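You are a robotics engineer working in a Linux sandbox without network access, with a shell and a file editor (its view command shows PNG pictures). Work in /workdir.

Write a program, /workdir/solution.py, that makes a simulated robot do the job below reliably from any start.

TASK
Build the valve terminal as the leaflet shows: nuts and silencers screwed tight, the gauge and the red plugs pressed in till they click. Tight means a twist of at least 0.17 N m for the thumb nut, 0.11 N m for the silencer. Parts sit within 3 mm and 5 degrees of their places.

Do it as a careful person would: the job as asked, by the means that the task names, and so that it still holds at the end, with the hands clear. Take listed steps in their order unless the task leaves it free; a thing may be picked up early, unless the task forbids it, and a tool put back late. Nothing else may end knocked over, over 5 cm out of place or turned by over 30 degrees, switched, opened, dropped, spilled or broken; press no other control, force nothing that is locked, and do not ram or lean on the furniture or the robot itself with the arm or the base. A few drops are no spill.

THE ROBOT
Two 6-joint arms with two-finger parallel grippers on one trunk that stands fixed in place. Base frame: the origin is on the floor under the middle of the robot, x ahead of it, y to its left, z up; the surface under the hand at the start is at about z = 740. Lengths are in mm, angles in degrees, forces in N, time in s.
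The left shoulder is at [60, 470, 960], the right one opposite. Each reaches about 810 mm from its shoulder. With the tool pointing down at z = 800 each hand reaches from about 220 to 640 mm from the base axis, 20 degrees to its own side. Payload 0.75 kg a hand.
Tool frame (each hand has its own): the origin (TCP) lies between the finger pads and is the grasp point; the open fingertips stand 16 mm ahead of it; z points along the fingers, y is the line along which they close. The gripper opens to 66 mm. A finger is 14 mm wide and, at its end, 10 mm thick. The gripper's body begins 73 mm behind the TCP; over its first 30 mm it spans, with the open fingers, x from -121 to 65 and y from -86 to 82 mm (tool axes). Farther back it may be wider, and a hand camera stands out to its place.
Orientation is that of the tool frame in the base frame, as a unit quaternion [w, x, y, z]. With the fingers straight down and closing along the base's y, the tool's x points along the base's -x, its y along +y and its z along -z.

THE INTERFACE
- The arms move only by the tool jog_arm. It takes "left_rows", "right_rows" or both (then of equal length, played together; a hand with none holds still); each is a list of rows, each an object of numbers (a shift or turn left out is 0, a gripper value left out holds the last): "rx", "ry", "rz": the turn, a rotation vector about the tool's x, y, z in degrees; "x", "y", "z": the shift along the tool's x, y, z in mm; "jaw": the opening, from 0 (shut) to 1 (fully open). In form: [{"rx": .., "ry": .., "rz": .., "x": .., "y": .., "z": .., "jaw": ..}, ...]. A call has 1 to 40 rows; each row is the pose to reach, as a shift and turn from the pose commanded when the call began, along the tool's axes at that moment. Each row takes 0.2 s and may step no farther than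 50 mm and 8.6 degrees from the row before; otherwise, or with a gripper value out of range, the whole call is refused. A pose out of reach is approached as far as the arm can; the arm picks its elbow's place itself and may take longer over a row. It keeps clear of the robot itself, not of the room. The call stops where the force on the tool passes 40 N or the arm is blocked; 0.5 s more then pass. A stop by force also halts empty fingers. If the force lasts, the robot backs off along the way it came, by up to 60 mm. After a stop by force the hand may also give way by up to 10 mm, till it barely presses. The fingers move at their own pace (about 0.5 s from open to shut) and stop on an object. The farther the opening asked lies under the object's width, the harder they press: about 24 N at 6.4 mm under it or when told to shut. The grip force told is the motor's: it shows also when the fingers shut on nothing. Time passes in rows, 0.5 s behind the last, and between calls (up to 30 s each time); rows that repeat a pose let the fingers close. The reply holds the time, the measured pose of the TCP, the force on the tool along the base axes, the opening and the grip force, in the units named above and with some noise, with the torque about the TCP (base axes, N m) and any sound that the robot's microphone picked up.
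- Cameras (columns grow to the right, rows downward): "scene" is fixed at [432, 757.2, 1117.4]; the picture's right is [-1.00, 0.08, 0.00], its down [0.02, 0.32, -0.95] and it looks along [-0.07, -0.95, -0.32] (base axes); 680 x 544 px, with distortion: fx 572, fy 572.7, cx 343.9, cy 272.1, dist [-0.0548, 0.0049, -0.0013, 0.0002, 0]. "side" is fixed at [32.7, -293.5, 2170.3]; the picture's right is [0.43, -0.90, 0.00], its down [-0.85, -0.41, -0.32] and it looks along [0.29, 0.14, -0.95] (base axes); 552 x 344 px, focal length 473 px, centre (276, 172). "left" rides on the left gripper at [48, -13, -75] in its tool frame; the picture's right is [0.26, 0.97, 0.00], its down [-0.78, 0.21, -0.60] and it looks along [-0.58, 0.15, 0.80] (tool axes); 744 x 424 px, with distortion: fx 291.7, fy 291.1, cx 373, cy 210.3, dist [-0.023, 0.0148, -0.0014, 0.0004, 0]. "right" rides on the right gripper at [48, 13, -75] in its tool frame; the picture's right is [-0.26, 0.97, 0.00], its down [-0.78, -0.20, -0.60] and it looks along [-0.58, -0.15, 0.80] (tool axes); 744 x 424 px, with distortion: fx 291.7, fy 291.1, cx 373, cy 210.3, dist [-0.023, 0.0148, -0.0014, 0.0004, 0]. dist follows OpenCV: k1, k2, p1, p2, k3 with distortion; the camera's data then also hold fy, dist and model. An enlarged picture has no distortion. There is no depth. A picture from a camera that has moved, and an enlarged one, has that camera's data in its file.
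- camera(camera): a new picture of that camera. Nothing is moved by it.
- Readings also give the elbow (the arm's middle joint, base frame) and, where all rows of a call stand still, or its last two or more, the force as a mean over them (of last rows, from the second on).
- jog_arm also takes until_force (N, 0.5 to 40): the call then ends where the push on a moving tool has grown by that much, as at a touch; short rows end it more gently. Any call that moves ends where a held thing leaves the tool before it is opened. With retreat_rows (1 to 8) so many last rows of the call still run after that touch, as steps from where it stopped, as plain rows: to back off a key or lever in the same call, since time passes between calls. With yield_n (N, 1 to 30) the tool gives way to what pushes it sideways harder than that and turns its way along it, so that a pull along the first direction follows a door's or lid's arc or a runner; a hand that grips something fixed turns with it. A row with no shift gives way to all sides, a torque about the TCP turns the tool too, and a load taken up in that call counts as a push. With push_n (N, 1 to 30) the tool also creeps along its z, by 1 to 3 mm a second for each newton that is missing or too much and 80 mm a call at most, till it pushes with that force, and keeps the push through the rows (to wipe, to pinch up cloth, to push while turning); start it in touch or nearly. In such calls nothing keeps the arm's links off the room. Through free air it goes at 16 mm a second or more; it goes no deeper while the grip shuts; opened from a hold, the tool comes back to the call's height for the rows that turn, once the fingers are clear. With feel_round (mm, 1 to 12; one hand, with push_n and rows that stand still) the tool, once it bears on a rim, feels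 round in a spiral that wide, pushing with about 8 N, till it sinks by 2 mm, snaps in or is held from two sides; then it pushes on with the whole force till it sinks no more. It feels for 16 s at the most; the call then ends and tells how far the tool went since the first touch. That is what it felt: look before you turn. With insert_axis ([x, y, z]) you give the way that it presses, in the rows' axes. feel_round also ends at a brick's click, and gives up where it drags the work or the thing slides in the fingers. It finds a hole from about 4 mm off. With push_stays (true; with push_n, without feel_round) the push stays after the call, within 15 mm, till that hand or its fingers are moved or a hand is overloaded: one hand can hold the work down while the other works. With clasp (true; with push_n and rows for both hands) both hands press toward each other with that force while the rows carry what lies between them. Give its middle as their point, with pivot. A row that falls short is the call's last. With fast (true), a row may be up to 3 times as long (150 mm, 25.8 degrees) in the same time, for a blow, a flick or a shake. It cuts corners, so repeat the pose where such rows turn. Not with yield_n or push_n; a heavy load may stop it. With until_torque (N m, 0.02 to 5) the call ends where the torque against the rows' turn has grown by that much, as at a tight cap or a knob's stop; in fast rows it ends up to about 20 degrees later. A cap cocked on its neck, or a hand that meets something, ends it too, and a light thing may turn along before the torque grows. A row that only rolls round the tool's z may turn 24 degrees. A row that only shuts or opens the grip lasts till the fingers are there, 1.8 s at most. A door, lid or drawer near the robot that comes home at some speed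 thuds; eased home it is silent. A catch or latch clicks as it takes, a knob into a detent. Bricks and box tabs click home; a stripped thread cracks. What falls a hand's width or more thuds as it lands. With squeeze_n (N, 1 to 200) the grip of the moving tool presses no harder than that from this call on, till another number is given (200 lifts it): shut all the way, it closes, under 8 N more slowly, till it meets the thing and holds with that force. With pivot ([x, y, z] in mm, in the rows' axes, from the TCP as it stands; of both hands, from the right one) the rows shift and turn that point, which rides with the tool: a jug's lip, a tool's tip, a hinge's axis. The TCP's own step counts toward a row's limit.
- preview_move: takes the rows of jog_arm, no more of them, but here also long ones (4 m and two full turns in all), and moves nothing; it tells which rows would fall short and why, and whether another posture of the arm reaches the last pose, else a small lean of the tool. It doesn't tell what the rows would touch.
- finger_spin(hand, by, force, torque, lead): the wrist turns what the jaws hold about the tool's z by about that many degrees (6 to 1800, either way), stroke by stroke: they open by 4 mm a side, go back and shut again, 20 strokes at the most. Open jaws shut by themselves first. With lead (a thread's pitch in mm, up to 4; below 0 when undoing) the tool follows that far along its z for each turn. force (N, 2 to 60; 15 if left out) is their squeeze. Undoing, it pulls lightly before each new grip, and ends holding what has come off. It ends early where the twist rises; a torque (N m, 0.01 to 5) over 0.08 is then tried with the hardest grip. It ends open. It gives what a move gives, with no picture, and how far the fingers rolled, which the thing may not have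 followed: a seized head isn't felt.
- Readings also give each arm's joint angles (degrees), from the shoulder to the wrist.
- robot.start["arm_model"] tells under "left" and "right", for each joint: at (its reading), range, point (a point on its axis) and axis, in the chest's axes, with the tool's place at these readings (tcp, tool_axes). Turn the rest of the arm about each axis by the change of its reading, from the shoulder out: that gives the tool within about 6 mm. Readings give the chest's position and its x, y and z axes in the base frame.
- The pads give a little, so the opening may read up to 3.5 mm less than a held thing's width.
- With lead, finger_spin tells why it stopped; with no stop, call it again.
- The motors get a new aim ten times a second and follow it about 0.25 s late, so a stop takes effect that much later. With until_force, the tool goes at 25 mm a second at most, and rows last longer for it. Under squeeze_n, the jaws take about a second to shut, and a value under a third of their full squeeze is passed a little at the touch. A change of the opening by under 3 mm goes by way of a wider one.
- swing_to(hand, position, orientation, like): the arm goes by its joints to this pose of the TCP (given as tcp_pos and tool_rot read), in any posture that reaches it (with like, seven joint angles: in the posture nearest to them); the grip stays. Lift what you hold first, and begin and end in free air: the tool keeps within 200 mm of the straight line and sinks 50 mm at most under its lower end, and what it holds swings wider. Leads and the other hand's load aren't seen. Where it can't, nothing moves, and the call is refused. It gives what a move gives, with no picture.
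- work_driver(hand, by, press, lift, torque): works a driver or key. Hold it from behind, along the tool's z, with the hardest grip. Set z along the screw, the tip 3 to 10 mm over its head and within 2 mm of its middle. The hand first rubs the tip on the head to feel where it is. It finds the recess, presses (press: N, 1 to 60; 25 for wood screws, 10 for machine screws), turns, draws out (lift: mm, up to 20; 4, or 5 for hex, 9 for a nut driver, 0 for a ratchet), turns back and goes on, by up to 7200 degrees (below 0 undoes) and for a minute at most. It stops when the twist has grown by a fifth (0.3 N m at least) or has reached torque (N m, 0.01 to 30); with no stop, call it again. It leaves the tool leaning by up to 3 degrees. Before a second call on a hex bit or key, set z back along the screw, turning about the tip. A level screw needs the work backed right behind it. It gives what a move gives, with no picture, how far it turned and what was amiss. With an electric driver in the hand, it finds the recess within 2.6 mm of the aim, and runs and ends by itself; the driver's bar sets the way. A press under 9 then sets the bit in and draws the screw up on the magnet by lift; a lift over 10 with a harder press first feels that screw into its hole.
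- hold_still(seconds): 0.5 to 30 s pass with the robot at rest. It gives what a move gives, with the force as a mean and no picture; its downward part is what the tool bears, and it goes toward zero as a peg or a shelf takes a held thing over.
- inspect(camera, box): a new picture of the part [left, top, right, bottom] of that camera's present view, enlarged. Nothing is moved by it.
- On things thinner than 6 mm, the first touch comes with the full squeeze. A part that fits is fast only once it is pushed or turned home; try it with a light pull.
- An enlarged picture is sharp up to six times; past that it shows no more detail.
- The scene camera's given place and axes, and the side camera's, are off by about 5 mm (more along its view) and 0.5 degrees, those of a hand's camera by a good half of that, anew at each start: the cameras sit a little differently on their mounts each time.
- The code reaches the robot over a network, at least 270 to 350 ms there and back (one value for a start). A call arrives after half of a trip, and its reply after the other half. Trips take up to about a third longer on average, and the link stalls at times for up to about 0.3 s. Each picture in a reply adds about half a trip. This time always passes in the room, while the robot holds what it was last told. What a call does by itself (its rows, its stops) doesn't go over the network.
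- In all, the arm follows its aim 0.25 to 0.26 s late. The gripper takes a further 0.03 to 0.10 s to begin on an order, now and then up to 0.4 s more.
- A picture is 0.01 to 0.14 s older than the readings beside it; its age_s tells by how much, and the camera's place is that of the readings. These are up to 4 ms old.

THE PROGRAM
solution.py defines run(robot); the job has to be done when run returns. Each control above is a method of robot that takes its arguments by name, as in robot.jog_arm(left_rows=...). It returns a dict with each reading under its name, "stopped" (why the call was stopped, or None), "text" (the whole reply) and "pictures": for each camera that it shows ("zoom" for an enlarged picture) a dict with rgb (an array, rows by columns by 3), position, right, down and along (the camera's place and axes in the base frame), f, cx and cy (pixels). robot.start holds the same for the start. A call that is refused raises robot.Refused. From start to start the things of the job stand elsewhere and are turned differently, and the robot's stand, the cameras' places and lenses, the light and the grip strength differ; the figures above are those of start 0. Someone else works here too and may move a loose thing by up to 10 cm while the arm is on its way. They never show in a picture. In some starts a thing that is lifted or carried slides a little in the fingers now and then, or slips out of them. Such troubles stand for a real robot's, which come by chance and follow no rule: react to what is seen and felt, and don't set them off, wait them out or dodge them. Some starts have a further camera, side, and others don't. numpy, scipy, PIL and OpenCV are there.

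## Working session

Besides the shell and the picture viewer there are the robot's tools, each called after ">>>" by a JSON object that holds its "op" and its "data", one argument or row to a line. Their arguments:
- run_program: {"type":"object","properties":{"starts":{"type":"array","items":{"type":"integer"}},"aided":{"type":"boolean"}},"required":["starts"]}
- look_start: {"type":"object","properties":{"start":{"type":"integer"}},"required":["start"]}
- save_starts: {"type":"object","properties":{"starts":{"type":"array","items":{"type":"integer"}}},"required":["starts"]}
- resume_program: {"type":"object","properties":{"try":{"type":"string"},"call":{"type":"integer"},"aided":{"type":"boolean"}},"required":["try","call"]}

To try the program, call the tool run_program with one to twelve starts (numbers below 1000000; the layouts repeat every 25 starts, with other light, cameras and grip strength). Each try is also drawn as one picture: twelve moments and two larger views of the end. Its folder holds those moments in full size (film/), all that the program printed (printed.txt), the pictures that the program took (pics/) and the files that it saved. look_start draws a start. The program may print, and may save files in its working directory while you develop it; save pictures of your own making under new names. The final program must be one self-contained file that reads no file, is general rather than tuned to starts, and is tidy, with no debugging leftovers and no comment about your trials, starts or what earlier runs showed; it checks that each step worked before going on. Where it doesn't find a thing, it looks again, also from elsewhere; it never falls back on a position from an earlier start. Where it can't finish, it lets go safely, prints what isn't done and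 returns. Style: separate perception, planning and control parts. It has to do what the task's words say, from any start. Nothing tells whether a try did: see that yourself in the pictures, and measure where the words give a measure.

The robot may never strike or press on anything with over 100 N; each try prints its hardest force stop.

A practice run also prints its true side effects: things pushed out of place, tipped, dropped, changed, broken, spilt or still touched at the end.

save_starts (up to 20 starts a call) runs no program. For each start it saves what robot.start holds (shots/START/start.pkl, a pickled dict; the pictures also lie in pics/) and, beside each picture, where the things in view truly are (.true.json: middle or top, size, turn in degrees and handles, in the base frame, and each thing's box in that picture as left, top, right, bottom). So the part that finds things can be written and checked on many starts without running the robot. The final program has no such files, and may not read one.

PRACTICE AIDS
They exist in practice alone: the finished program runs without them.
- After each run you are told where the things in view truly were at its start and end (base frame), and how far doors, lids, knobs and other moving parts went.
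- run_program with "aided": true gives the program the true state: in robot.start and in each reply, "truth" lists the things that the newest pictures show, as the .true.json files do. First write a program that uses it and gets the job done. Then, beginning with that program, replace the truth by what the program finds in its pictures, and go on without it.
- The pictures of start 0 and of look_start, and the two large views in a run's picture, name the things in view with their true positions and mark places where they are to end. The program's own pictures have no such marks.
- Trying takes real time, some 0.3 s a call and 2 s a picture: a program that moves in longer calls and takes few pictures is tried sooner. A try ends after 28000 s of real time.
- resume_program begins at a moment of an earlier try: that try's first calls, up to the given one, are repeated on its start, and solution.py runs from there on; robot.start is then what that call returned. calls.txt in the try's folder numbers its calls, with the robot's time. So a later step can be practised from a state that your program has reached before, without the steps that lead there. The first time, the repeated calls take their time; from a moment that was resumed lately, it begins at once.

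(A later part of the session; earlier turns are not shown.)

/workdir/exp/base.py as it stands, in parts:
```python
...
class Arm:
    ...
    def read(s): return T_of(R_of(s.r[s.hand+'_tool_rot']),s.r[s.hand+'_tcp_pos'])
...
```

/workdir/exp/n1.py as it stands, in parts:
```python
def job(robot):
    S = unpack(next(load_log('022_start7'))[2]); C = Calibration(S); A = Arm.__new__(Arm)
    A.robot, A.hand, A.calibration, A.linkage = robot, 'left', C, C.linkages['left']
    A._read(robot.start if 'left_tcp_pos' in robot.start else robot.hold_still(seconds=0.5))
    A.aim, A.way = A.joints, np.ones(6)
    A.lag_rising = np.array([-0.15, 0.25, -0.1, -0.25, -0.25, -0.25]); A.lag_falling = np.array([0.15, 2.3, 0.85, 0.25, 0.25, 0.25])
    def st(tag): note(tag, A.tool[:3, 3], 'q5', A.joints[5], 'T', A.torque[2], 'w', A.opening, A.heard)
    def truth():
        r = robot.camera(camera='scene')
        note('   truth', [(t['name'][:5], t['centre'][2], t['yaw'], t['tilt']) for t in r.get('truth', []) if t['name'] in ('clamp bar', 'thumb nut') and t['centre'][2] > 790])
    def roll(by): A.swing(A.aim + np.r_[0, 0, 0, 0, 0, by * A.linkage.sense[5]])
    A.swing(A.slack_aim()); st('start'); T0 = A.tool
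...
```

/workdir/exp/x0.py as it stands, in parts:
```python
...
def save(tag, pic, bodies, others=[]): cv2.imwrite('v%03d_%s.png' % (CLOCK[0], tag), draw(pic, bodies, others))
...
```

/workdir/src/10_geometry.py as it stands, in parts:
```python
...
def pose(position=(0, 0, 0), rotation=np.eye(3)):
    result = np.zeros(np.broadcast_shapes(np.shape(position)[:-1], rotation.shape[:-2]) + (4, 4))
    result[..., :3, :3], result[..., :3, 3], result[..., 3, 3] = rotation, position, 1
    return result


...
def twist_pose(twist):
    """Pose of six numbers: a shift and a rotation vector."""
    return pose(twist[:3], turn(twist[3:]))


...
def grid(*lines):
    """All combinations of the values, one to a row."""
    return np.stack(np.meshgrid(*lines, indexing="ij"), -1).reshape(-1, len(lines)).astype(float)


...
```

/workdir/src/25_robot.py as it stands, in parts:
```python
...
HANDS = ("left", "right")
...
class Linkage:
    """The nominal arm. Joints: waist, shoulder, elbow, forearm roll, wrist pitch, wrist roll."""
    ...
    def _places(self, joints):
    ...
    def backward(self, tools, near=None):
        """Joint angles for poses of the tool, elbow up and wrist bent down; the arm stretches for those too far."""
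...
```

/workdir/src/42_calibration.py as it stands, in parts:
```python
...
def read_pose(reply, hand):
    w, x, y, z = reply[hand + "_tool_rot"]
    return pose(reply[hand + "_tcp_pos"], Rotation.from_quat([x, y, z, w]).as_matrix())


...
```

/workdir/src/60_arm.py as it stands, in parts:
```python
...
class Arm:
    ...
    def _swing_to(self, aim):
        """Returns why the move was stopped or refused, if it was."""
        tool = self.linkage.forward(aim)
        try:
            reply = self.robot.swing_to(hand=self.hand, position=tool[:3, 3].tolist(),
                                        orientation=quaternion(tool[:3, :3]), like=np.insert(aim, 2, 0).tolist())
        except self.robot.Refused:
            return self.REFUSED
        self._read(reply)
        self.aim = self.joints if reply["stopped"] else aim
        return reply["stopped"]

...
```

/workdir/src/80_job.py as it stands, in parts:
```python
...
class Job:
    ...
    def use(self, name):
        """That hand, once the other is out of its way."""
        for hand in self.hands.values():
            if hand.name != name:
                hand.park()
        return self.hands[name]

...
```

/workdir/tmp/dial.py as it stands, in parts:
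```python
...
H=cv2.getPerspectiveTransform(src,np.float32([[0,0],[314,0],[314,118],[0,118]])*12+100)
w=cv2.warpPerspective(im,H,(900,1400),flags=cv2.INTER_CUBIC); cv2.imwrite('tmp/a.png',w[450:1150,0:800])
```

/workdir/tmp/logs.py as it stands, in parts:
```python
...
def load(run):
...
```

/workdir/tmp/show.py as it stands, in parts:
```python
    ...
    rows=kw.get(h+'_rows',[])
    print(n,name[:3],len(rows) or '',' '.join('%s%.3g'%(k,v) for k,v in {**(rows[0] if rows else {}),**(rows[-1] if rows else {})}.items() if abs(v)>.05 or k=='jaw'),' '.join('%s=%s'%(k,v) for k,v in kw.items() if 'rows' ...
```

```bash
cd /workdir; ./nt 024 0 1000 "steer|arrive" | cut -c1-200 | awk '/truth/{sub(/.*truth/,""); printf "%s",$0; next}{printf "\n%s",$0}' | tr -d "'"
```

```text
[1 720] start [414.6 49. 839.2] q5 -37.53 T 0.02 w 23.6 
[3 724] fwd [414.5 49.4 838.7] q5 -166.9 T 0.02 w 23.6 
[6 732] back [414.1 48.6 838.7] q5 149.81 T 0.01 w 40.3 
[11 738] again [414.2 50.6 846.1] q5 150.08 T 0.04 w 40.3 
[12 739] shut [414.8 48.6 844.3] q5 150.22 T 0.01 w 23.7 
[14 746] fwd 435 [415.7 48.8 843.2] q5 -154.32 T 0.13 w 23.8 
[17 753] back [416.5 47.7 846.3] q5 149.56 T -0.08 w 39.6 
[18 755] shut [415.2 47. 846.4] q5 149.81 T -0.02 w 23.6 
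[20 761] fwd 740 [416.7 48.2 846.1] q5 -154.98 T 0.08 w 23.6 
[23 769] back [417.2 47.5 848.] q5 149.62 T -0.07 w 40.0 
[28 775] again [413.6 49.2 843.6] q5 149.98 T -0.03 w 40.0 
[29 776] shut [414.5 50.6 841.8] q5 150.01 T 0.0 w 23.7 
[31 783] fwd 1045 [413.6 49.9 840.9] q5 -154.78 T 0.13 w 23.6 
[34 790] back [413.5 50.1 839.9] q5 149.8 T -0.02 w 39.5 
[40 798] again [414.8 49.7 844.5] q5 149.88 T -0.03 w 39.5 
[41 799] shut [414.5 51.2 841.] q5 150.02 T 0.02 w 23.3 
[43 806] fwd 1350 [413.5 49.7 840.4] q5 -154.26 T 0.11 w 23.4 
[46 813] back [414.5 49.4 841.6] q5 149.88 T -0.06 w 40.4 
[52 820] again [414.7 49.4 843.3] q5 150.11 T -0.03 w 40.4 
[53 822] shut [414.8 49.4 843.1] q5 150.17 T -0.01 w 23.2 
[55 828] fwd 1655 [415.1 48.9 842.2] q5 -154.4 T 0.05 w 23.1  [(clamp, 811.0, -90.0, 0), (thumb, 827.0, -71.0, 0)]
[59 836] back [415.3 48.3 843.3] q5 149.72 T -0.06 w 40.4 
[60 838] shut [414.8 47.9 843.3] q5 150.1 T -0.01 w 23.4 
[62 844] fwd 1960 [416.1 48.4 842.3] q5 -154.46 T 0.13 w 23.3  [(clamp, 811.0, -90.0, 0), (thumb, 826.0, -12.0, 0)]
[66 852] back [416.5 48.5 841.5] q5 149.97 T -0.03 w 40.6 
[67 854] shut [414.8 47.5 841.6] q5 149.84 T -0.01 w 23.2 
[69 856] fwd 1990 [414.3 47.4 841.1] q5 120.55 T 0.08 w 23.3  [(clamp, 811.0, -90.0, 0), (thumb, 826.0, -38.0, 0)]
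[72 860] fwd 2020 [413.8 48. 841.1] q5 91.09 T 0.04 w 23.3  [(clamp, 811.0, -90.0, 0), (thumb, 826.0, -67.0, 0)]
[75 863] fwd 2050 [413.3 48.7 841.2] q5 61.79 T 0.08 w 23.3  [(clamp, 811.0, -90.0, 0), (thumb, 826.0, -97.0, 0)]
[78 867] fwd 2080 [413.4 49.6 841.1] q5 32.11 T 0.06 w 23.3  [(clamp, 811.0, -90.0, 0), (thumb, 826.0, -126.0, 0)]
[81 870] fwd 2110 [414. 50.1 841.1] q5 2.41 T 0.06 w 23.2  [(clamp, 811.0, -90.0, 0), (thumb, 826.0, -156.0, 0)]
[84 873] fwd 2140 [414.8 50.7 841.3] q5 -27.12 T 0.06 w 23.2  [(clamp, 811.0, -90.0, 0), (thumb, 826.0, 175.0, 0)]
[87 876] fwd 2170 [415. 50.6 841.1] q5 -56.56 T 0.04 w 23.2  [(clamp, 811.0, -90.0, 0), (thumb, 825.0, 146.0, 0)]
[90 880] fwd 2200 [415.8 50.3 841.5] q5 -86.11 T 0.05 w 23.3  [(clamp, 811.0, -90.0, 0), (thumb, 825.0, 116.0, 0)]
[93 883] fwd 2230 [416.3 49.4 841.3] q5 -115.6 T 0.02 w 23.3  [(clamp, 811.0, -90.0, 0), (thumb, 825.0, 86.0, 0)]
[96 886] fwd 2260 [416.2 48.8 841.1] q5 -145.24 T 0.07 w 23.3  [(clamp, 812.0, -90.0, 1), (thumb, 825.0, 57.0, 0)]
[100 894] back [416.4 49. 841.] q5 149.8 T -0.11 w 40.3 
[101 896] shut [414.9 48.2 840.7] q5 149.75 T 0.06 w 23.5 
[103 899] fwd 2290 [414.5 48.1 840.7] q5 120.25 T 0.05 w 23.5  [(clamp, 812.0, -90.0, 1), (thumb, 825.0, 29.0, 0)]
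[106 902] fwd 2320 [414.2 48.3 840.5] q5 90.69 T 0.06 w 23.6  [(clamp, 812.0, -90.0, 1), (thumb, 825.0, -2.0, 0)]
[109 905] fwd 2350 [414. 48.8 840.5] q5 60.87 T 0.03 w 23.4  [(clamp, 813.0, -90.0, 2), (thumb, 825.0, -32.0, 0)]
[112 908] fwd 2380 [414. 49.2 840.4] q5 31.63 T 0.07 w 23.4  [(clamp, 813.0, -90.0, 2), (thumb, 825.0, -62.0, 0)]
[115 912] fwd 2410 [414.3 49.5 840.4] q5 2.46 T 0.07 w 23.4  [(clamp, 814.0, -90.0, 2), (thumb, 825.0, -92.0, 0)]
[118 915] fwd 2440 [414.8 50. 840.8] q5 -27.04 T 0.09 w 23.4  [(clamp, 814.0, -90.0, 3), (thumb, 825.0, -121.0, 0)]
[121 918] fwd 2470 [415.2 50. 840.7] q5 -56.6 T 0.04 w 23.4  [(clamp, 814.0, -90.0, 3), (thumb, 825.0, -151.0, 0)]
[124 922] fwd 2500 [415.4 49.6 840.7] q5 -86.18 T 0.03 w 23.4  [(clamp, 815.0, -90.0, 3), (thumb, 825.0, 179.0, 0)]
[127 925] fwd 2530 [415.6 49.2 840.6] q5 -115.39 T 0.08 w 23.4  [(clamp, 815.0, -90.0, 3), (thumb, 825.0, 149.0, 0)]
[130 928] fwd 2560 [415.5 49.1 840.5] q5 -144.73 T 0.09 w 23.4  [(clamp, 815.0, -90.0, 4), (thumb, 824.0, 120.0, 0)]
[132 930] more [415.5 48.9 840.5] q5 -154.78 T 0.07 w 23.4  [(clamp, 815.0, -90.0, 4), (thumb, 824.0, 110.0, 0)] [(clamp, 815.0, -90.0, 4), (thumb, 824.0, 110.0, 0)]
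[137 936] CPU 4.51
```

```bash
cd /workdir
cat > tmp/lag.py <<'E'
import glob,sys
exec(''.join(open(f).read() for f in sorted(glob.glob('src/[12]*.py'))))
import pickle
sys.path.insert(0,'tmp'); from logs import load
def rp(r,h):
    w,x,y,z=r[h+'_tool_rot']; return pose(r[h+'_tcp_pos'],Rotation.from_quat([x,y,z,w]).as_matrix())
D=[]
for ri,run in enumerate(sys.argv[1:]):
    L=load(run); S=L[0][2]
    for hi,h in enumerate(HANDS):
        K=Linkage(h,S); cmd=None; last=np.delete(S[h+'_joint angles'],2)
        for n,(name,kw,r) in enumerate(L[1:]):
            if isinstance(r,str) or h+'_tcp_pos' not in r: continue
            q=K.backward(rp(r,h),np.delete(r[h+'_joint angles'],2))
            mine=(name=='swing_to' and kw['hand']==h) or h+'_rows' in kw
            if mine:
                if name=='swing_to':
                    w,x,y,z=kw['orientation']; cmd=pose(kw['position'],Rotation.from_quat([x,y,z,w]).as_matrix())
                elif cmd is not None:
                    row=kw[h+'_rows'][-1]; cmd=cmd@twist_pose([row.get(c,0) for c in ('x','y','z','rx','ry','rz')])
                if r['stopped'] or 'push_n' in kw: cmd=None
                if cmd is not None:
                    a=K.backward(cmd,q); e,wr,t=K._places(q)
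                    rr=lambda f:np.hypot(*(f[:2,3]-K.shoulder[:2]))
                    D.append(np.r_[ri,hi,name=='swing_to',q-a,q-last,rr(e),rr(wr),rr(t),t[2,3]])
            last=q
    del L
D=np.array(D); np.save('tmp/lag.npy',D)
import matplotlib; matplotlib.use('Agg'); import matplotlib.pyplot as P
f,ax=P.subplots(2,3,figsize=(13,7))
for j,a in zip(range(6),ax.flat):
    m=np.abs(D[:,9+j])>0.25
    x=D[:,16] if j!=2 else D[:,16]-D[:,15]
    for sw,mk in ((0,'.'),(1,'x')):
        k=m&(D[:,2]==sw); a.scatter(x[k],D[k,3+j],c=np.where(D[k,9+j]>0,'r','b'),marker=mk,s=9)
    a.set_title('joint %d'%j); a.set_ylim(-1.5,4.5 if j in(1,2) else 1.5); a.grid()
P.tight_layout(); P.savefig('tmp/a.png',dpi=85)
E
./py tmp/lag.py 020 022_start3 022_start5 022_start7
```

```text
Traceback (most recent call last):
  File "/workdir/tmp/lag.py", line 29, in <module>
    import matplotlib; matplotlib.use('Agg'); import matplotlib.pyplot as P
    ^^^^^^^^^^^^^^^^^
ModuleNotFoundError: No module named 'matplotlib'
```

View /workdir/tmp/a.png

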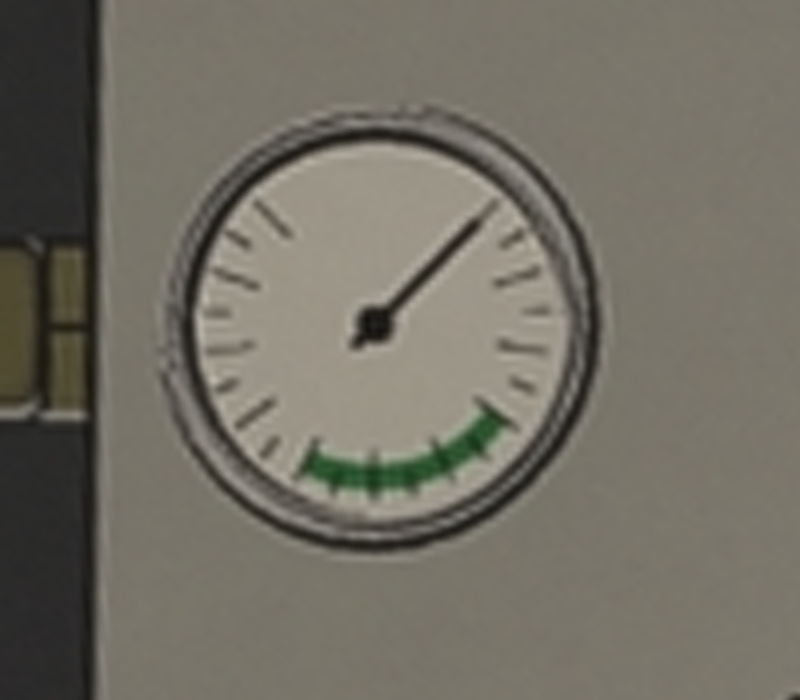

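```bash
cd /workdir && wc -l src/*.py exp/*.py && cat mk nt
```

```text
   234 src/10_geometry.py
   144 src/20_parts.py
    73 src/25_robot.py
   243 src/30_fit.py
   212 src/35_detect.py
   125 src/42_calibration.py
    65 src/44_world.py
   114 src/46_eye.py
   249 src/50_plan.py
   199 src/60_arm.py
   174 src/70_skills.py
   162 src/80_job.py
     4 exp/all.py
    29 exp/ba.py
    62 exp/base.py
     2 exp/cfg.py
     9 exp/data.py
    87 exp/dev.py
    53 exp/dims.py
    27 exp/e1.py
    44 exp/e2.py
    22 exp/e3.py
    15 exp/kin.py
     1 exp/main.py
    35 exp/n1.py
   112 exp/x0.py
    14 exp/x1.py
    18 exp/x2.py
    22 exp/x3.py
    25 exp/x4.py
    19 exp/x5.py
    17 exp/x6.py
    16 exp/x7.py
  2627 total
#!/bin/bash
# mk [extra files] : builds a development solution.py
cd /workdir; cat src/[1-8]*.py exp/dev.py exp/main.py "$@" > solution.py; python3 -m py_compile solution.py
#!/bin/bash
# nt RUN from to [pattern to drop]
awk -v a=$2 -v b=$3 '{n=substr($1,2)+0; if ($1 ~ /^\[[0-9]+$/) on=(n>=a && n<=b); if (on) print}' /workdir/runs/$1*/notes.txt | grep -v -E "${4:-steer|match|arrive|fit|held|so far: [0-9]*, the hardest at [0-9]* N$}" | sed 's/  */ /g; s/\[ /[/g; s/ \]/]/g' | cut -c1-230
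```

```bash
cd /workdir && cat src/10_geometry.py src/20_parts.py src/25_robot.py
```

```text
import functools
import itertools
from dataclasses import dataclass

import cv2
import numpy as np
from scipy.ndimage import maximum_filter1d, uniform_filter1d
from scipy.optimize import nnls
from scipy.spatial.transform import Rotation


# ======================================================================================
# Geometry: poses are 4 x 4 matrices; lengths in mm, angles in degrees
# ======================================================================================

X, Y, Z = np.eye(3)


def turn(vector):
    """Rotation matrix of a rotation vector in degrees."""
    return cv2.Rodrigues(np.radians(np.asarray(vector, float)))[0]


def turn_vector(rotation):
    return np.degrees(Rotation.from_matrix(rotation).as_rotvec())


def about(axis, angles):
    """Rotation matrices about a unit axis, one for each angle."""
    angles = np.radians(angles)[..., None, None]
    return (np.cos(angles) * np.eye(3) + np.sin(angles) * np.cross(np.eye(3), axis)
            + (1 - np.cos(angles)) * np.outer(axis, axis))


def pose(position=(0, 0, 0), rotation=np.eye(3)):
    result = np.zeros(np.broadcast_shapes(np.shape(position)[:-1], rotation.shape[:-2]) + (4, 4))
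    result[..., :3, :3], result[..., :3, 3], result[..., 3, 3] = rotation, position, 1
    return result


def turned(axis, angles):
    return pose(rotation=about(axis, angles))


def yawed(angles):
    return turned(Z, angles)


def inverse(frame):
    back = frame[:3, :3].T
    return pose(-back @ frame[:3, 3], back)


def apply(frames, points):
    """Points given in a frame, or in each of a stack of frames, as seen from outside."""
    points = np.asarray(points, float) @ np.swapaxes(frames[..., :3, :3], -1, -2)
    return points + (frames[:3, 3] if frames.ndim == 2 else frames[:, None, :3, 3])


def moved(frame, shift):
    return pose(shift) @ frame


def raised(frame, height):
    return moved(frame, np.multiply.outer(height, Z))


def twist_pose(twist):
    """Pose of six numbers: a shift and a rotation vector."""
    return pose(twist[:3], turn(twist[3:]))


def pose_twist(frame):
    return np.r_[frame[:3, 3], turn_vector(frame[:3, :3])]


def adjoint(frame):
    """Turns a small twist in `frame` into the same motion in the frame that it is given in."""
    result = np.kron(np.eye(2), frame[:3, :3])
    result[:3, 3:] = np.radians(np.cross(frame[:3, 3], frame[:3, :3].T).T)
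    return result


def spread(*deviations):
    return np.diag(np.square(deviations))


def unit(vector):
    return vector / np.maximum(np.linalg.norm(vector, axis=-1, keepdims=True), 1e-9)


def angle_between(a, b):
    return float(np.degrees(np.arccos(np.clip(unit(a) @ unit(b), -1, 1))))


def heading(vector):
    return float(np.degrees(np.arctan2(vector[1], vector[0])))


def wrap(angle):
    return (angle + 180.0) % 360.0 - 180.0


def turn_between(a, b):
    """The smallest turn that brings direction a onto direction b, as a rotation matrix."""
    axis = np.cross(a, b)
    return turn(angle_between(a, b) * (unit(axis) if np.linalg.norm(axis) > 1e-9 else Y))


def grid(*lines):
    """All combinations of the values, one to a row."""
    return np.stack(np.meshgrid(*lines, indexing="ij"), -1).reshape(-1, len(lines)).astype(float)


def span(reach, step):
    return np.arange(-round(reach / step), round(reach / step) + 1) * step


@dataclass
class Solid:
    """A convex piece between two parallel polygons whose corners run anticlockwise about z."""
    bottom: np.ndarray
    top: np.ndarray
    colour: tuple
    painted: bool = False


def rectangle(x, y, z):
    return np.array([[x[0], y[0], z], [x[1], y[0], z], [x[1], y[1], z], [x[0], y[1], z]], float)


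def circle(radius, z, at=(0, 0), corners=24):
    angles = np.arange(corners) * 2 * np.pi / corners
    radius = radius * 2 / (1 + np.cos(np.pi / corners))
    return np.c_[at[0] + radius * np.cos(angles), at[1] + radius * np.sin(angles), np.full(corners, z)]


def block(x, y, z, colour):
    return Solid(rectangle(x, y, z[0]), rectangle(x, y, z[1]), colour)


def rod(radius, z, colour, at=(0, 0), top_radius=None, corners=24):
    return Solid(circle(radius, z[0], at, corners), circle(top_radius or radius, z[1], at, corners), colour)


def paint(outline, colour):
    """A flat mark, such as a gasket or the mouth of a hole, on a level face."""
    return Solid(outline - 0.02 * Z, outline + 0.05 * Z, colour, painted=True)


class Shape:
    """A union of convex solids that casts rays and lists its visible edges."""

    def __init__(self, solids):
        self.solids = solids
        most = max(len(solid.top) for solid in solids) + 2
        planes, ends, sides, owners = [], [], [], []
        for index, solid in enumerate(solids):
            low, high = solid.bottom, solid.top
            count = len(low)
            this, after = np.arange(count), (np.arange(count) + 1) % count
            normals = np.r_[unit(np.cross(low[after] - low, high - low)), [-Z, Z]]
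            faces = np.c_[normals, -np.sum(normals * np.r_[low, low[:1], high[:1]], axis=1)]
            planes.append(faces[np.minimum(np.arange(most), count + 1)])
            lid = np.full(count, count + 1)
            groups = [(high, high[after], lid if solid.painted else this, lid)]
            if not solid.painted:
                groups += [(low, low[after], this, lid - 1), (low[after], high[after], this, after)]
            for start, end, first, second in groups:
                ends.append(np.stack([start, end], 1))
                sides.append(np.stack([faces[first], faces[second]], 1))
                owners.append(np.full(count, index))
        self.planes = np.array(planes)
        self.edge_ends, self.edge_sides, self.edge_owner = map(np.concatenate, (ends, sides, owners))
        bend = np.sum(self.edge_sides[:, 0, :3] * self.edge_sides[:, 1, :3], axis=1)
        self.edge_sharp = (bend < 0.5) | (bend > 0.99999)
        corners = [np.r_[solid.bottom, solid.top] for solid in solids]
        self.corners = np.concatenate(corners)
        self.centres = np.array([points.mean(0) for points in corners])
        self.radii = np.array([np.linalg.norm(points - points.mean(0), axis=1).max() for points in corners])
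        self.colours = np.array([solid.colour for solid in solids], float)
        self.middle = (self.corners.min(0) + self.corners.max(0)) / 2
        self.radius = float(np.linalg.norm(self.corners - self.middle, axis=1).max())

    def cast(self, origin, rays):
        """For each ray: the multiple of it at which it first hits, the solid hit and the normal there."""
        depth = np.full(len(rays), np.inf)
        solid = np.full(len(rays), -1)
        normal = np.zeros((len(rays), 3))
        towards = self.centres - origin
        ahead = unit(rays) @ towards.T
        ray, piece = np.nonzero((np.sum(towards ** 2, 1) - ahead ** 2 < self.radii ** 2) & (ahead > -self.radii))
        if len(ray) == 0:
            return depth, solid, normal
        height = (self.planes[..., :3] @ origin + self.planes[..., 3])[piece]
        slope = np.einsum("nfk,nk->nf", self.planes[piece, :, :3], rays[ray])
        slope[slope == 0] = 1e-12
        crossing = -height / slope
        entries = np.where(slope < 0, crossing, -np.inf)
        face = entries.argmax(1)
        enter = entries[np.arange(len(face)), face]
        hit = np.nonzero((enter < np.where(slope > 0, crossing, np.inf).min(1)) & (enter > 0))[0]
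        hit = hit[np.argsort(-enter[hit])]
        depth[ray[hit]] = enter[hit]
        solid[ray[hit]] = piece[hit]
        normal[ray[hit]] = self.planes[piece[hit], face[hit], :3]
        return depth, solid, normal

    def facing_edges(self, eye):
        """Indices of the outline and of the sharp edges that face the eye."""
        facing = self.edge_sides[..., :3] @ eye + self.edge_sides[..., 3] > 0
        return np.nonzero((facing[:, 0] != facing[:, 1]) | (facing.all(1) & self.edge_sharp))[0]


def skin(solids, step):
    """The solids' corners and points all over their faces, about `step` apart."""
    def between(first, last):
        return np.linspace(first, last, int(np.linalg.norm(last - first, axis=-1).max() * 2 / step) + 2).reshape(-1, 3)

    points = [np.r_[solid.bottom, solid.top] for solid in solids if len(solid.top) == 4]
    corners = sum(map(len, points))
    for solid in solids:
        count = int(np.linalg.norm(solid.bottom - np.roll(solid.bottom, 1, axis=0), axis=1).max() * 2 / step) + 2
        bottom, top = (np.linspace(ring, np.roll(ring, 1, axis=0), count).reshape(-1, 3)
                       for ring in (solid.bottom, solid.top))
        points += [between(bottom, top), between(bottom, bottom.mean(0)), between(top, top.mean(0))]
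    points = np.concatenate(points)
    return points[np.union1d(np.arange(corners), np.unique(np.round(points / step), axis=0, return_index=True)[1])]


@dataclass
class Body:
    shape: Shape
    frame: np.ndarray


# ======================================================================================
# The things of the job. A part's origin is the middle of its foot; z is up when it stands.
# The station's origin lies on the manifold's top face under the middle valve, with the ports toward -x.
# ======================================================================================

TABLE_TOP = 740.0
MANIFOLD_HEIGHT = 36.0
VALVE_PLACES = (56.0, 28.0, 0.0, -28.0, -56.0)
PORTS = (-47.0, -71.0)
PORT_TOP = 10.0
PIN_TOP = 7.5
STUDS = ((-10.0, 90.0), (-10.0, -90.0))
STUD_TOP = 53.5
EXHAUSTS = ((12.0, -140.0), (-66.0, -140.0))
GAUGE_PORT = (-27.0, -180.0)
DIAL_HEIGHT, ARC_RADIUS, ARC_ANGLE = 34.8, 13.0, 13.5
MAT_X, MAT_Y = (-130.0, 550.0), (-800.0, 360.0)

MAT, ALUMINIUM, STEEL, GREY = (98, 125, 112), (200, 200, 198), (150, 150, 140), (162, 167, 169)
DARK, BLACK, WHITE, HOLE = (68, 69, 71), (48, 48, 49), (216, 216, 214), (85, 85, 80)
BLUE, GREEN, ORANGE, RED = (64, 126, 196), (70, 152, 90), (208, 98, 66), (188, 48, 52)
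BRASS, OLIVE, BRONZE, YELLOW = (164, 139, 68), (88, 102, 52), (158, 116, 68), (210, 165, 40)


def manifold_shape():
    solids = [block((-84, 34), (-204, 110), (-30, 0), ALUMINIUM),
              block((-90, 42), (-233, 139), (-MANIFOLD_HEIGHT, -30), DARK)]
    for y in VALVE_PLACES:
        solids.append(paint(rectangle((-26, 26), (y - 10.5, y + 10.5), 0), DARK))
        solids += [paint(circle(2.2, 0.05, (x, y), 12), STEEL) for x in (2, -4, -10)]
        solids += [rod(2, (0, PIN_TOP), HOLE, (x, y), 1.2, 12) for x in (-19, 12)]
        for x in PORTS:
            solids += [rod(6.8, (0, 8), ALUMINIUM, (x, y), corners=16), rod(7.2, (8, PORT_TOP), BLUE, (x, y)),
                       paint(circle(3.3, PORT_TOP, (x, y), 16), HOLE)]
    solids += [rod(3, (0, STUD_TOP), STEEL, at, corners=16) for at in STUDS]
    solids += [paint(circle(5.2, 0, at), HOLE) for at in EXHAUSTS]
    return Shape(solids + [paint(circle(4.4, 0, GAUGE_PORT), HOLE)])


def leaflet_shape():
    """A board that leans back along x, cut into level strips."""
    rims = [rectangle((x - 96, x - 92), (-210, 210), x * 265 / 188) for x in np.linspace(0, 188, 20)]
    return Shape([Solid(low, high, WHITE) for low, high in zip(rims, rims[1:])])


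def valve_shape(colour):
    return Shape([block((3.8, 27), (-10.7, 10.7), (30, 45.3), colour), block((-27, 27), (-11, 11), (0, 30), GREY),
                  block((-27.6, -27), (-10, 10), (3, 25.7), BLACK), paint(circle(2, 45.3, (20.7, 0), 12), YELLOW)])


MANIFOLD = manifold_shape()
BENCH = Shape([block(MAT_X, MAT_Y, (-MANIFOLD_HEIGHT - 20, -MANIFOLD_HEIGHT), MAT),
               block((-32, 142), (-407, -289), (-MANIFOLD_HEIGHT, -20), GREY)])
LEAFLET = leaflet_shape()


@dataclass
class Pinch:
    """Where the pads may meet a part: the line along which they close, a point on it and the width there."""
    axis: np.ndarray
    point: tuple
    width: float


@dataclass(eq=False)
class Kind:
    """A sort of part. Its shape's first solid has the colour that gives it away.

    `ups` are its own directions that may point up when it rests, and `alike` is the turn about z
    after which it fits its seat just the same (0 for any turn)."""
    name: str
    shape: Shape
    ups: tuple
    pinches: tuple
    alike: float
    is_round: bool = False

    def rests(self):
        """Its poses at rest on a level face, with its middle over the origin."""
        frames = [pose(rotation=turn_between(up, Z)) for up in self.ups]
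        return [moved(frame, -np.r_[apply(frame, self.shape.middle)[:2], apply(frame, self.shape.corners)[:, 2].min()])
                for frame in frames]


BLOCK_PINCHES = (*(Pinch(Y, (x, 0, 22), 22) for x in (0, -15, 15)), Pinch(X, (0, 0, 22), 54))


def valve_kind(name, colour):
    return Kind(name, valve_shape(colour), (Z, Y, -Y, X, -X, np.array([0.445, 0, -0.895])),
                BLOCK_PINCHES, 360)


BLUE_VALVE = valve_kind("blue valve", BLUE)
GREEN_VALVE = valve_kind("green valve", GREEN)
ORANGE_VALVE = valve_kind("orange valve", ORANGE)
BLANK = Kind("blanking block",
             Shape([block((-27, 27), (-11, 11), (0, 30), BLACK), block((8.2, 24.2), (-8.1, 8.1), (30, 33.4), WHITE)]),
             (Z, Y, -Y, X, -X, np.array([0.096, 0, -0.995])), BLOCK_PINCHES, 360)
BAR = Kind("clamp bar",
           Shape([block((-8, 8), (-102, 102), (0, 10), BRASS)]
                 + [paint(circle(3.7, 10, (0, y)), (70, 55, 25)) for y in (90, -90)]),
           (Z, X), (Pinch(X, (0, 0, 6.2), 16), Pinch(Z, (0, 0, 5), 10)), 180)
NUT = Kind("thumb nut",
           Shape([rod(12.2, (4, 18.3), BLACK), rod(9.4, (0, 4), BLACK),
                  paint(circle(3.3, 18.3, corners=16), (8, 8, 8))]),
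           (Z, X, -Z), (Pinch(Y, (0, 0, 12), 24.4), Pinch(Z, (0, 0, 9.2), 18.3)), 0, True)
SILENCER = Kind("silencer",
                Shape([rod(8.5, (22.5, 43.2), BRONZE, top_radius=6.3), rod(9.8, (7.6, 22.5), OLIVE),
                       rod(4.9, (0, 7.6), OLIVE), rod(6.3, (43.2, 45), BRONZE, top_radius=4.7)]),
                (Z, X), (Pinch(Y, (0, 0, 17), 19.6), Pinch(Z, (0, 0, 22.5), 45)), 0, True)
GAUGE = Kind("gauge",
             Shape([rod(17.9, (17, DIAL_HEIGHT), BLACK, corners=32), rod(3.7, (0, 8), OLIVE), rod(6.4, (8, 17), OLIVE),
                    paint(circle(15.9, DIAL_HEIGHT, corners=32), WHITE)]),
             (Z, X, -Z), (Pinch(Y, (0, 0, 26), 35.8), Pinch(Z, (0, 0, 17.4), 34.8)), 360, True)
PLUG = Kind("red plug",
            Shape([rod(6, (8.8, 25.6), RED), rod(2.8, (0, 8.8), RED), rod(6, (25.6, 27), RED, top_radius=4.7)]),
            (Z, X, -Z), (Pinch(Y, (0, 0, 19), 12), Pinch(Z, (0, 0, 13.5), 27)), 0, True)
KINDS = (BLUE_VALVE, GREEN_VALVE, ORANGE_VALVE, BAR, BLANK, GAUGE, SILENCER, PLUG, NUT)


@dataclass(eq=False)
class Step:
    """One part of the leaflet: its seat in the station, how far above it the part enters, and how it is fixed."""
    kind: Kind
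    where: str
    seat: np.ndarray
    entry: float
    fixing: str
    twist: float = 0.0


STEPS = (
    [Step(kind, f"on place {index + 1}", pose((0, VALVE_PLACES[index], 0)), PIN_TOP, "set")
     for kind, index in ((BLUE_VALVE, 0), (GREEN_VALVE, 1), (BLUE_VALVE, 3), (ORANGE_VALVE, 4), (BLANK, 2))]
    + [Step(BAR, "over the studs", pose((STUDS[0][0], 0, 30)), STUD_TOP - 30, "set")]
    + [Step(NUT, f"on the {side} stud", pose((*at, 40)), STUD_TOP - 40, "screw", 0.17)
       for side, at in zip(("left", "right"), STUDS)]
    + [Step(SILENCER, f"in the {side} exhaust", pose((*at, -7)), 7, "screw", 0.11)
       for side, at in zip(("far", "near"), EXHAUSTS)]
    + [Step(GAUGE, "in its port", pose((*GAUGE_PORT, -8)), 8, "press")]
    + [Step(PLUG, f"in the {side} port of the blanked place", pose((x, 0, 1.2)), PORT_TOP - 1.2, "press")
       for side, x in zip(("far", "near"), PORTS)])


# ======================================================================================
# The robot: the shape of a hand in the tool's frame, and the kinematics of an arm
# ======================================================================================

HANDS = ("left", "right")
FULL_OPENING = 66.0
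FINGERTIP = 16.6
UPPER_ARM = (59.55, 300.0)
FOREARM = 300.0
WRIST_TO_TCP = 199.6

DECK = Shape([block((0, 170), (-700, 700), (TABLE_TOP, 835), BLACK)])
HOUSING = [block((-35, 35), (-80, 80), (-105, -73), BLACK), block((33, 65), (-26, 26), (-102, -72), BLACK),
           block((-121, -35), (-25, 25), (-145, -97), BLACK), block((-42, 42), (-42, 42), (-240, -105), BLACK)]


def finger_solids(opening):
    """Both fingers, from their tips back to the housing."""
    sections = [(FINGERTIP, 5.2, 5.2, 0.4, 2.3), (-24, 17.4, 14.5, 3.5, 19), (-34, 25, 19, 5, 25), (-70, 31, 28, 7, 28)]
    solids = []
    for side in (np.eye(4), yawed(180)):
        rings = [apply(side, np.c_[[-wide, wide, narrow, -narrow], opening / 2 + np.repeat([inner, outer], 2), [z] * 4])
                 for z, wide, narrow, inner, outer in sections]
        solids += [Solid(back, front, BLACK) for front, back in itertools.pairwise(rings)]
    return solids


def hand_pose(position, yaw=0.0, tilt=0.0):
    """The tool pointing down with its camera toward the robot, then tilted to point ahead, then turned about z."""
    return pose(position, about(Z, yaw) @ about(Y, 180.0 - tilt))


class Linkage:
    """The nominal arm. Joints: waist, shoulder, elbow, forearm roll, wrist pitch, wrist roll."""

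    def __init__(self, hand, start):
        model = start["arm_model"][hand]
        self.shoulder = np.array(model["point"][1]) + np.round(start["chest position"])
        self.sense = np.array([1, 1, 1, 1, 1, 1]) if hand == "right" else np.array([-1, 1, 1, -1, 1, -1])

    def _places(self, joints):
        q = joints * self.sense
        upper = about(Z, q[0]) @ about(Y, q[1])
        elbow = self.shoulder + upper @ [UPPER_ARM[0], 0, UPPER_ARM[1]]
        fore = upper @ about(Y, q[2]) @ about(Z, q[3])
        wrist = elbow + FOREARM * fore[:, 2]
        tool = fore @ about(Y, q[4]) @ about(Z, q[5])
        return pose(elbow, upper), pose(wrist, fore), pose(wrist + WRIST_TO_TCP * tool[:, 2], tool)

    def forward(self, joints):
        return self._places(joints)[2]

    def twists(self, joints):
        """How one degree of each joint moves the tool: six columns of twists in the base frame."""
        elbow, wrist, tool = (frame[:3].T for frame in self._places(joints))
        axes = np.array([Z, elbow[1], elbow[1], wrist[2], wrist[1], tool[2]]) * self.sense[:, None]
        places = np.array([self.shoulder, self.shoulder, elbow[3], wrist[3], wrist[3], wrist[3]])
        return np.c_[np.radians(np.cross(places, axes)), axes].T

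    def backward(self, tools, near=None):
        """Joint angles for poses of the tool, elbow up and wrist bent down; the arm stretches for those too far."""
        x, y, z = np.moveaxis(tools[..., :3, 3] - WRIST_TO_TCP * tools[..., :3, 2] - self.shoulder, -1, 0)
        upper, offset = np.hypot(*UPPER_ARM), np.arctan2(*UPPER_ARM)
        bend = np.arccos(np.clip((x * x + y * y + z * z - upper ** 2 - FOREARM ** 2) / (2 * upper * FOREARM), -1, 1))
        lean = np.arctan2(np.hypot(x, y), z) - np.arctan2(FOREARM * np.sin(bend), upper + FOREARM * np.cos(bend))
        arm = np.degrees([np.arctan2(y, x), lean - offset, bend + offset])
        rest = about(Y, -arm[1] - arm[2]) @ about(Z, -arm[0]) @ tools[..., :3, :3]
        wrist = np.degrees([np.arctan2(rest[..., 1, 2], rest[..., 0, 2]), np.arccos(np.clip(rest[..., 2, 2], -1, 1)),
                            np.arctan2(rest[..., 2, 1], -rest[..., 2, 0])])
        joints = np.moveaxis(np.concatenate([arm, wrist]), 0, -1) * self.sense
        return joints if near is None else near + wrap(joints - near)
```

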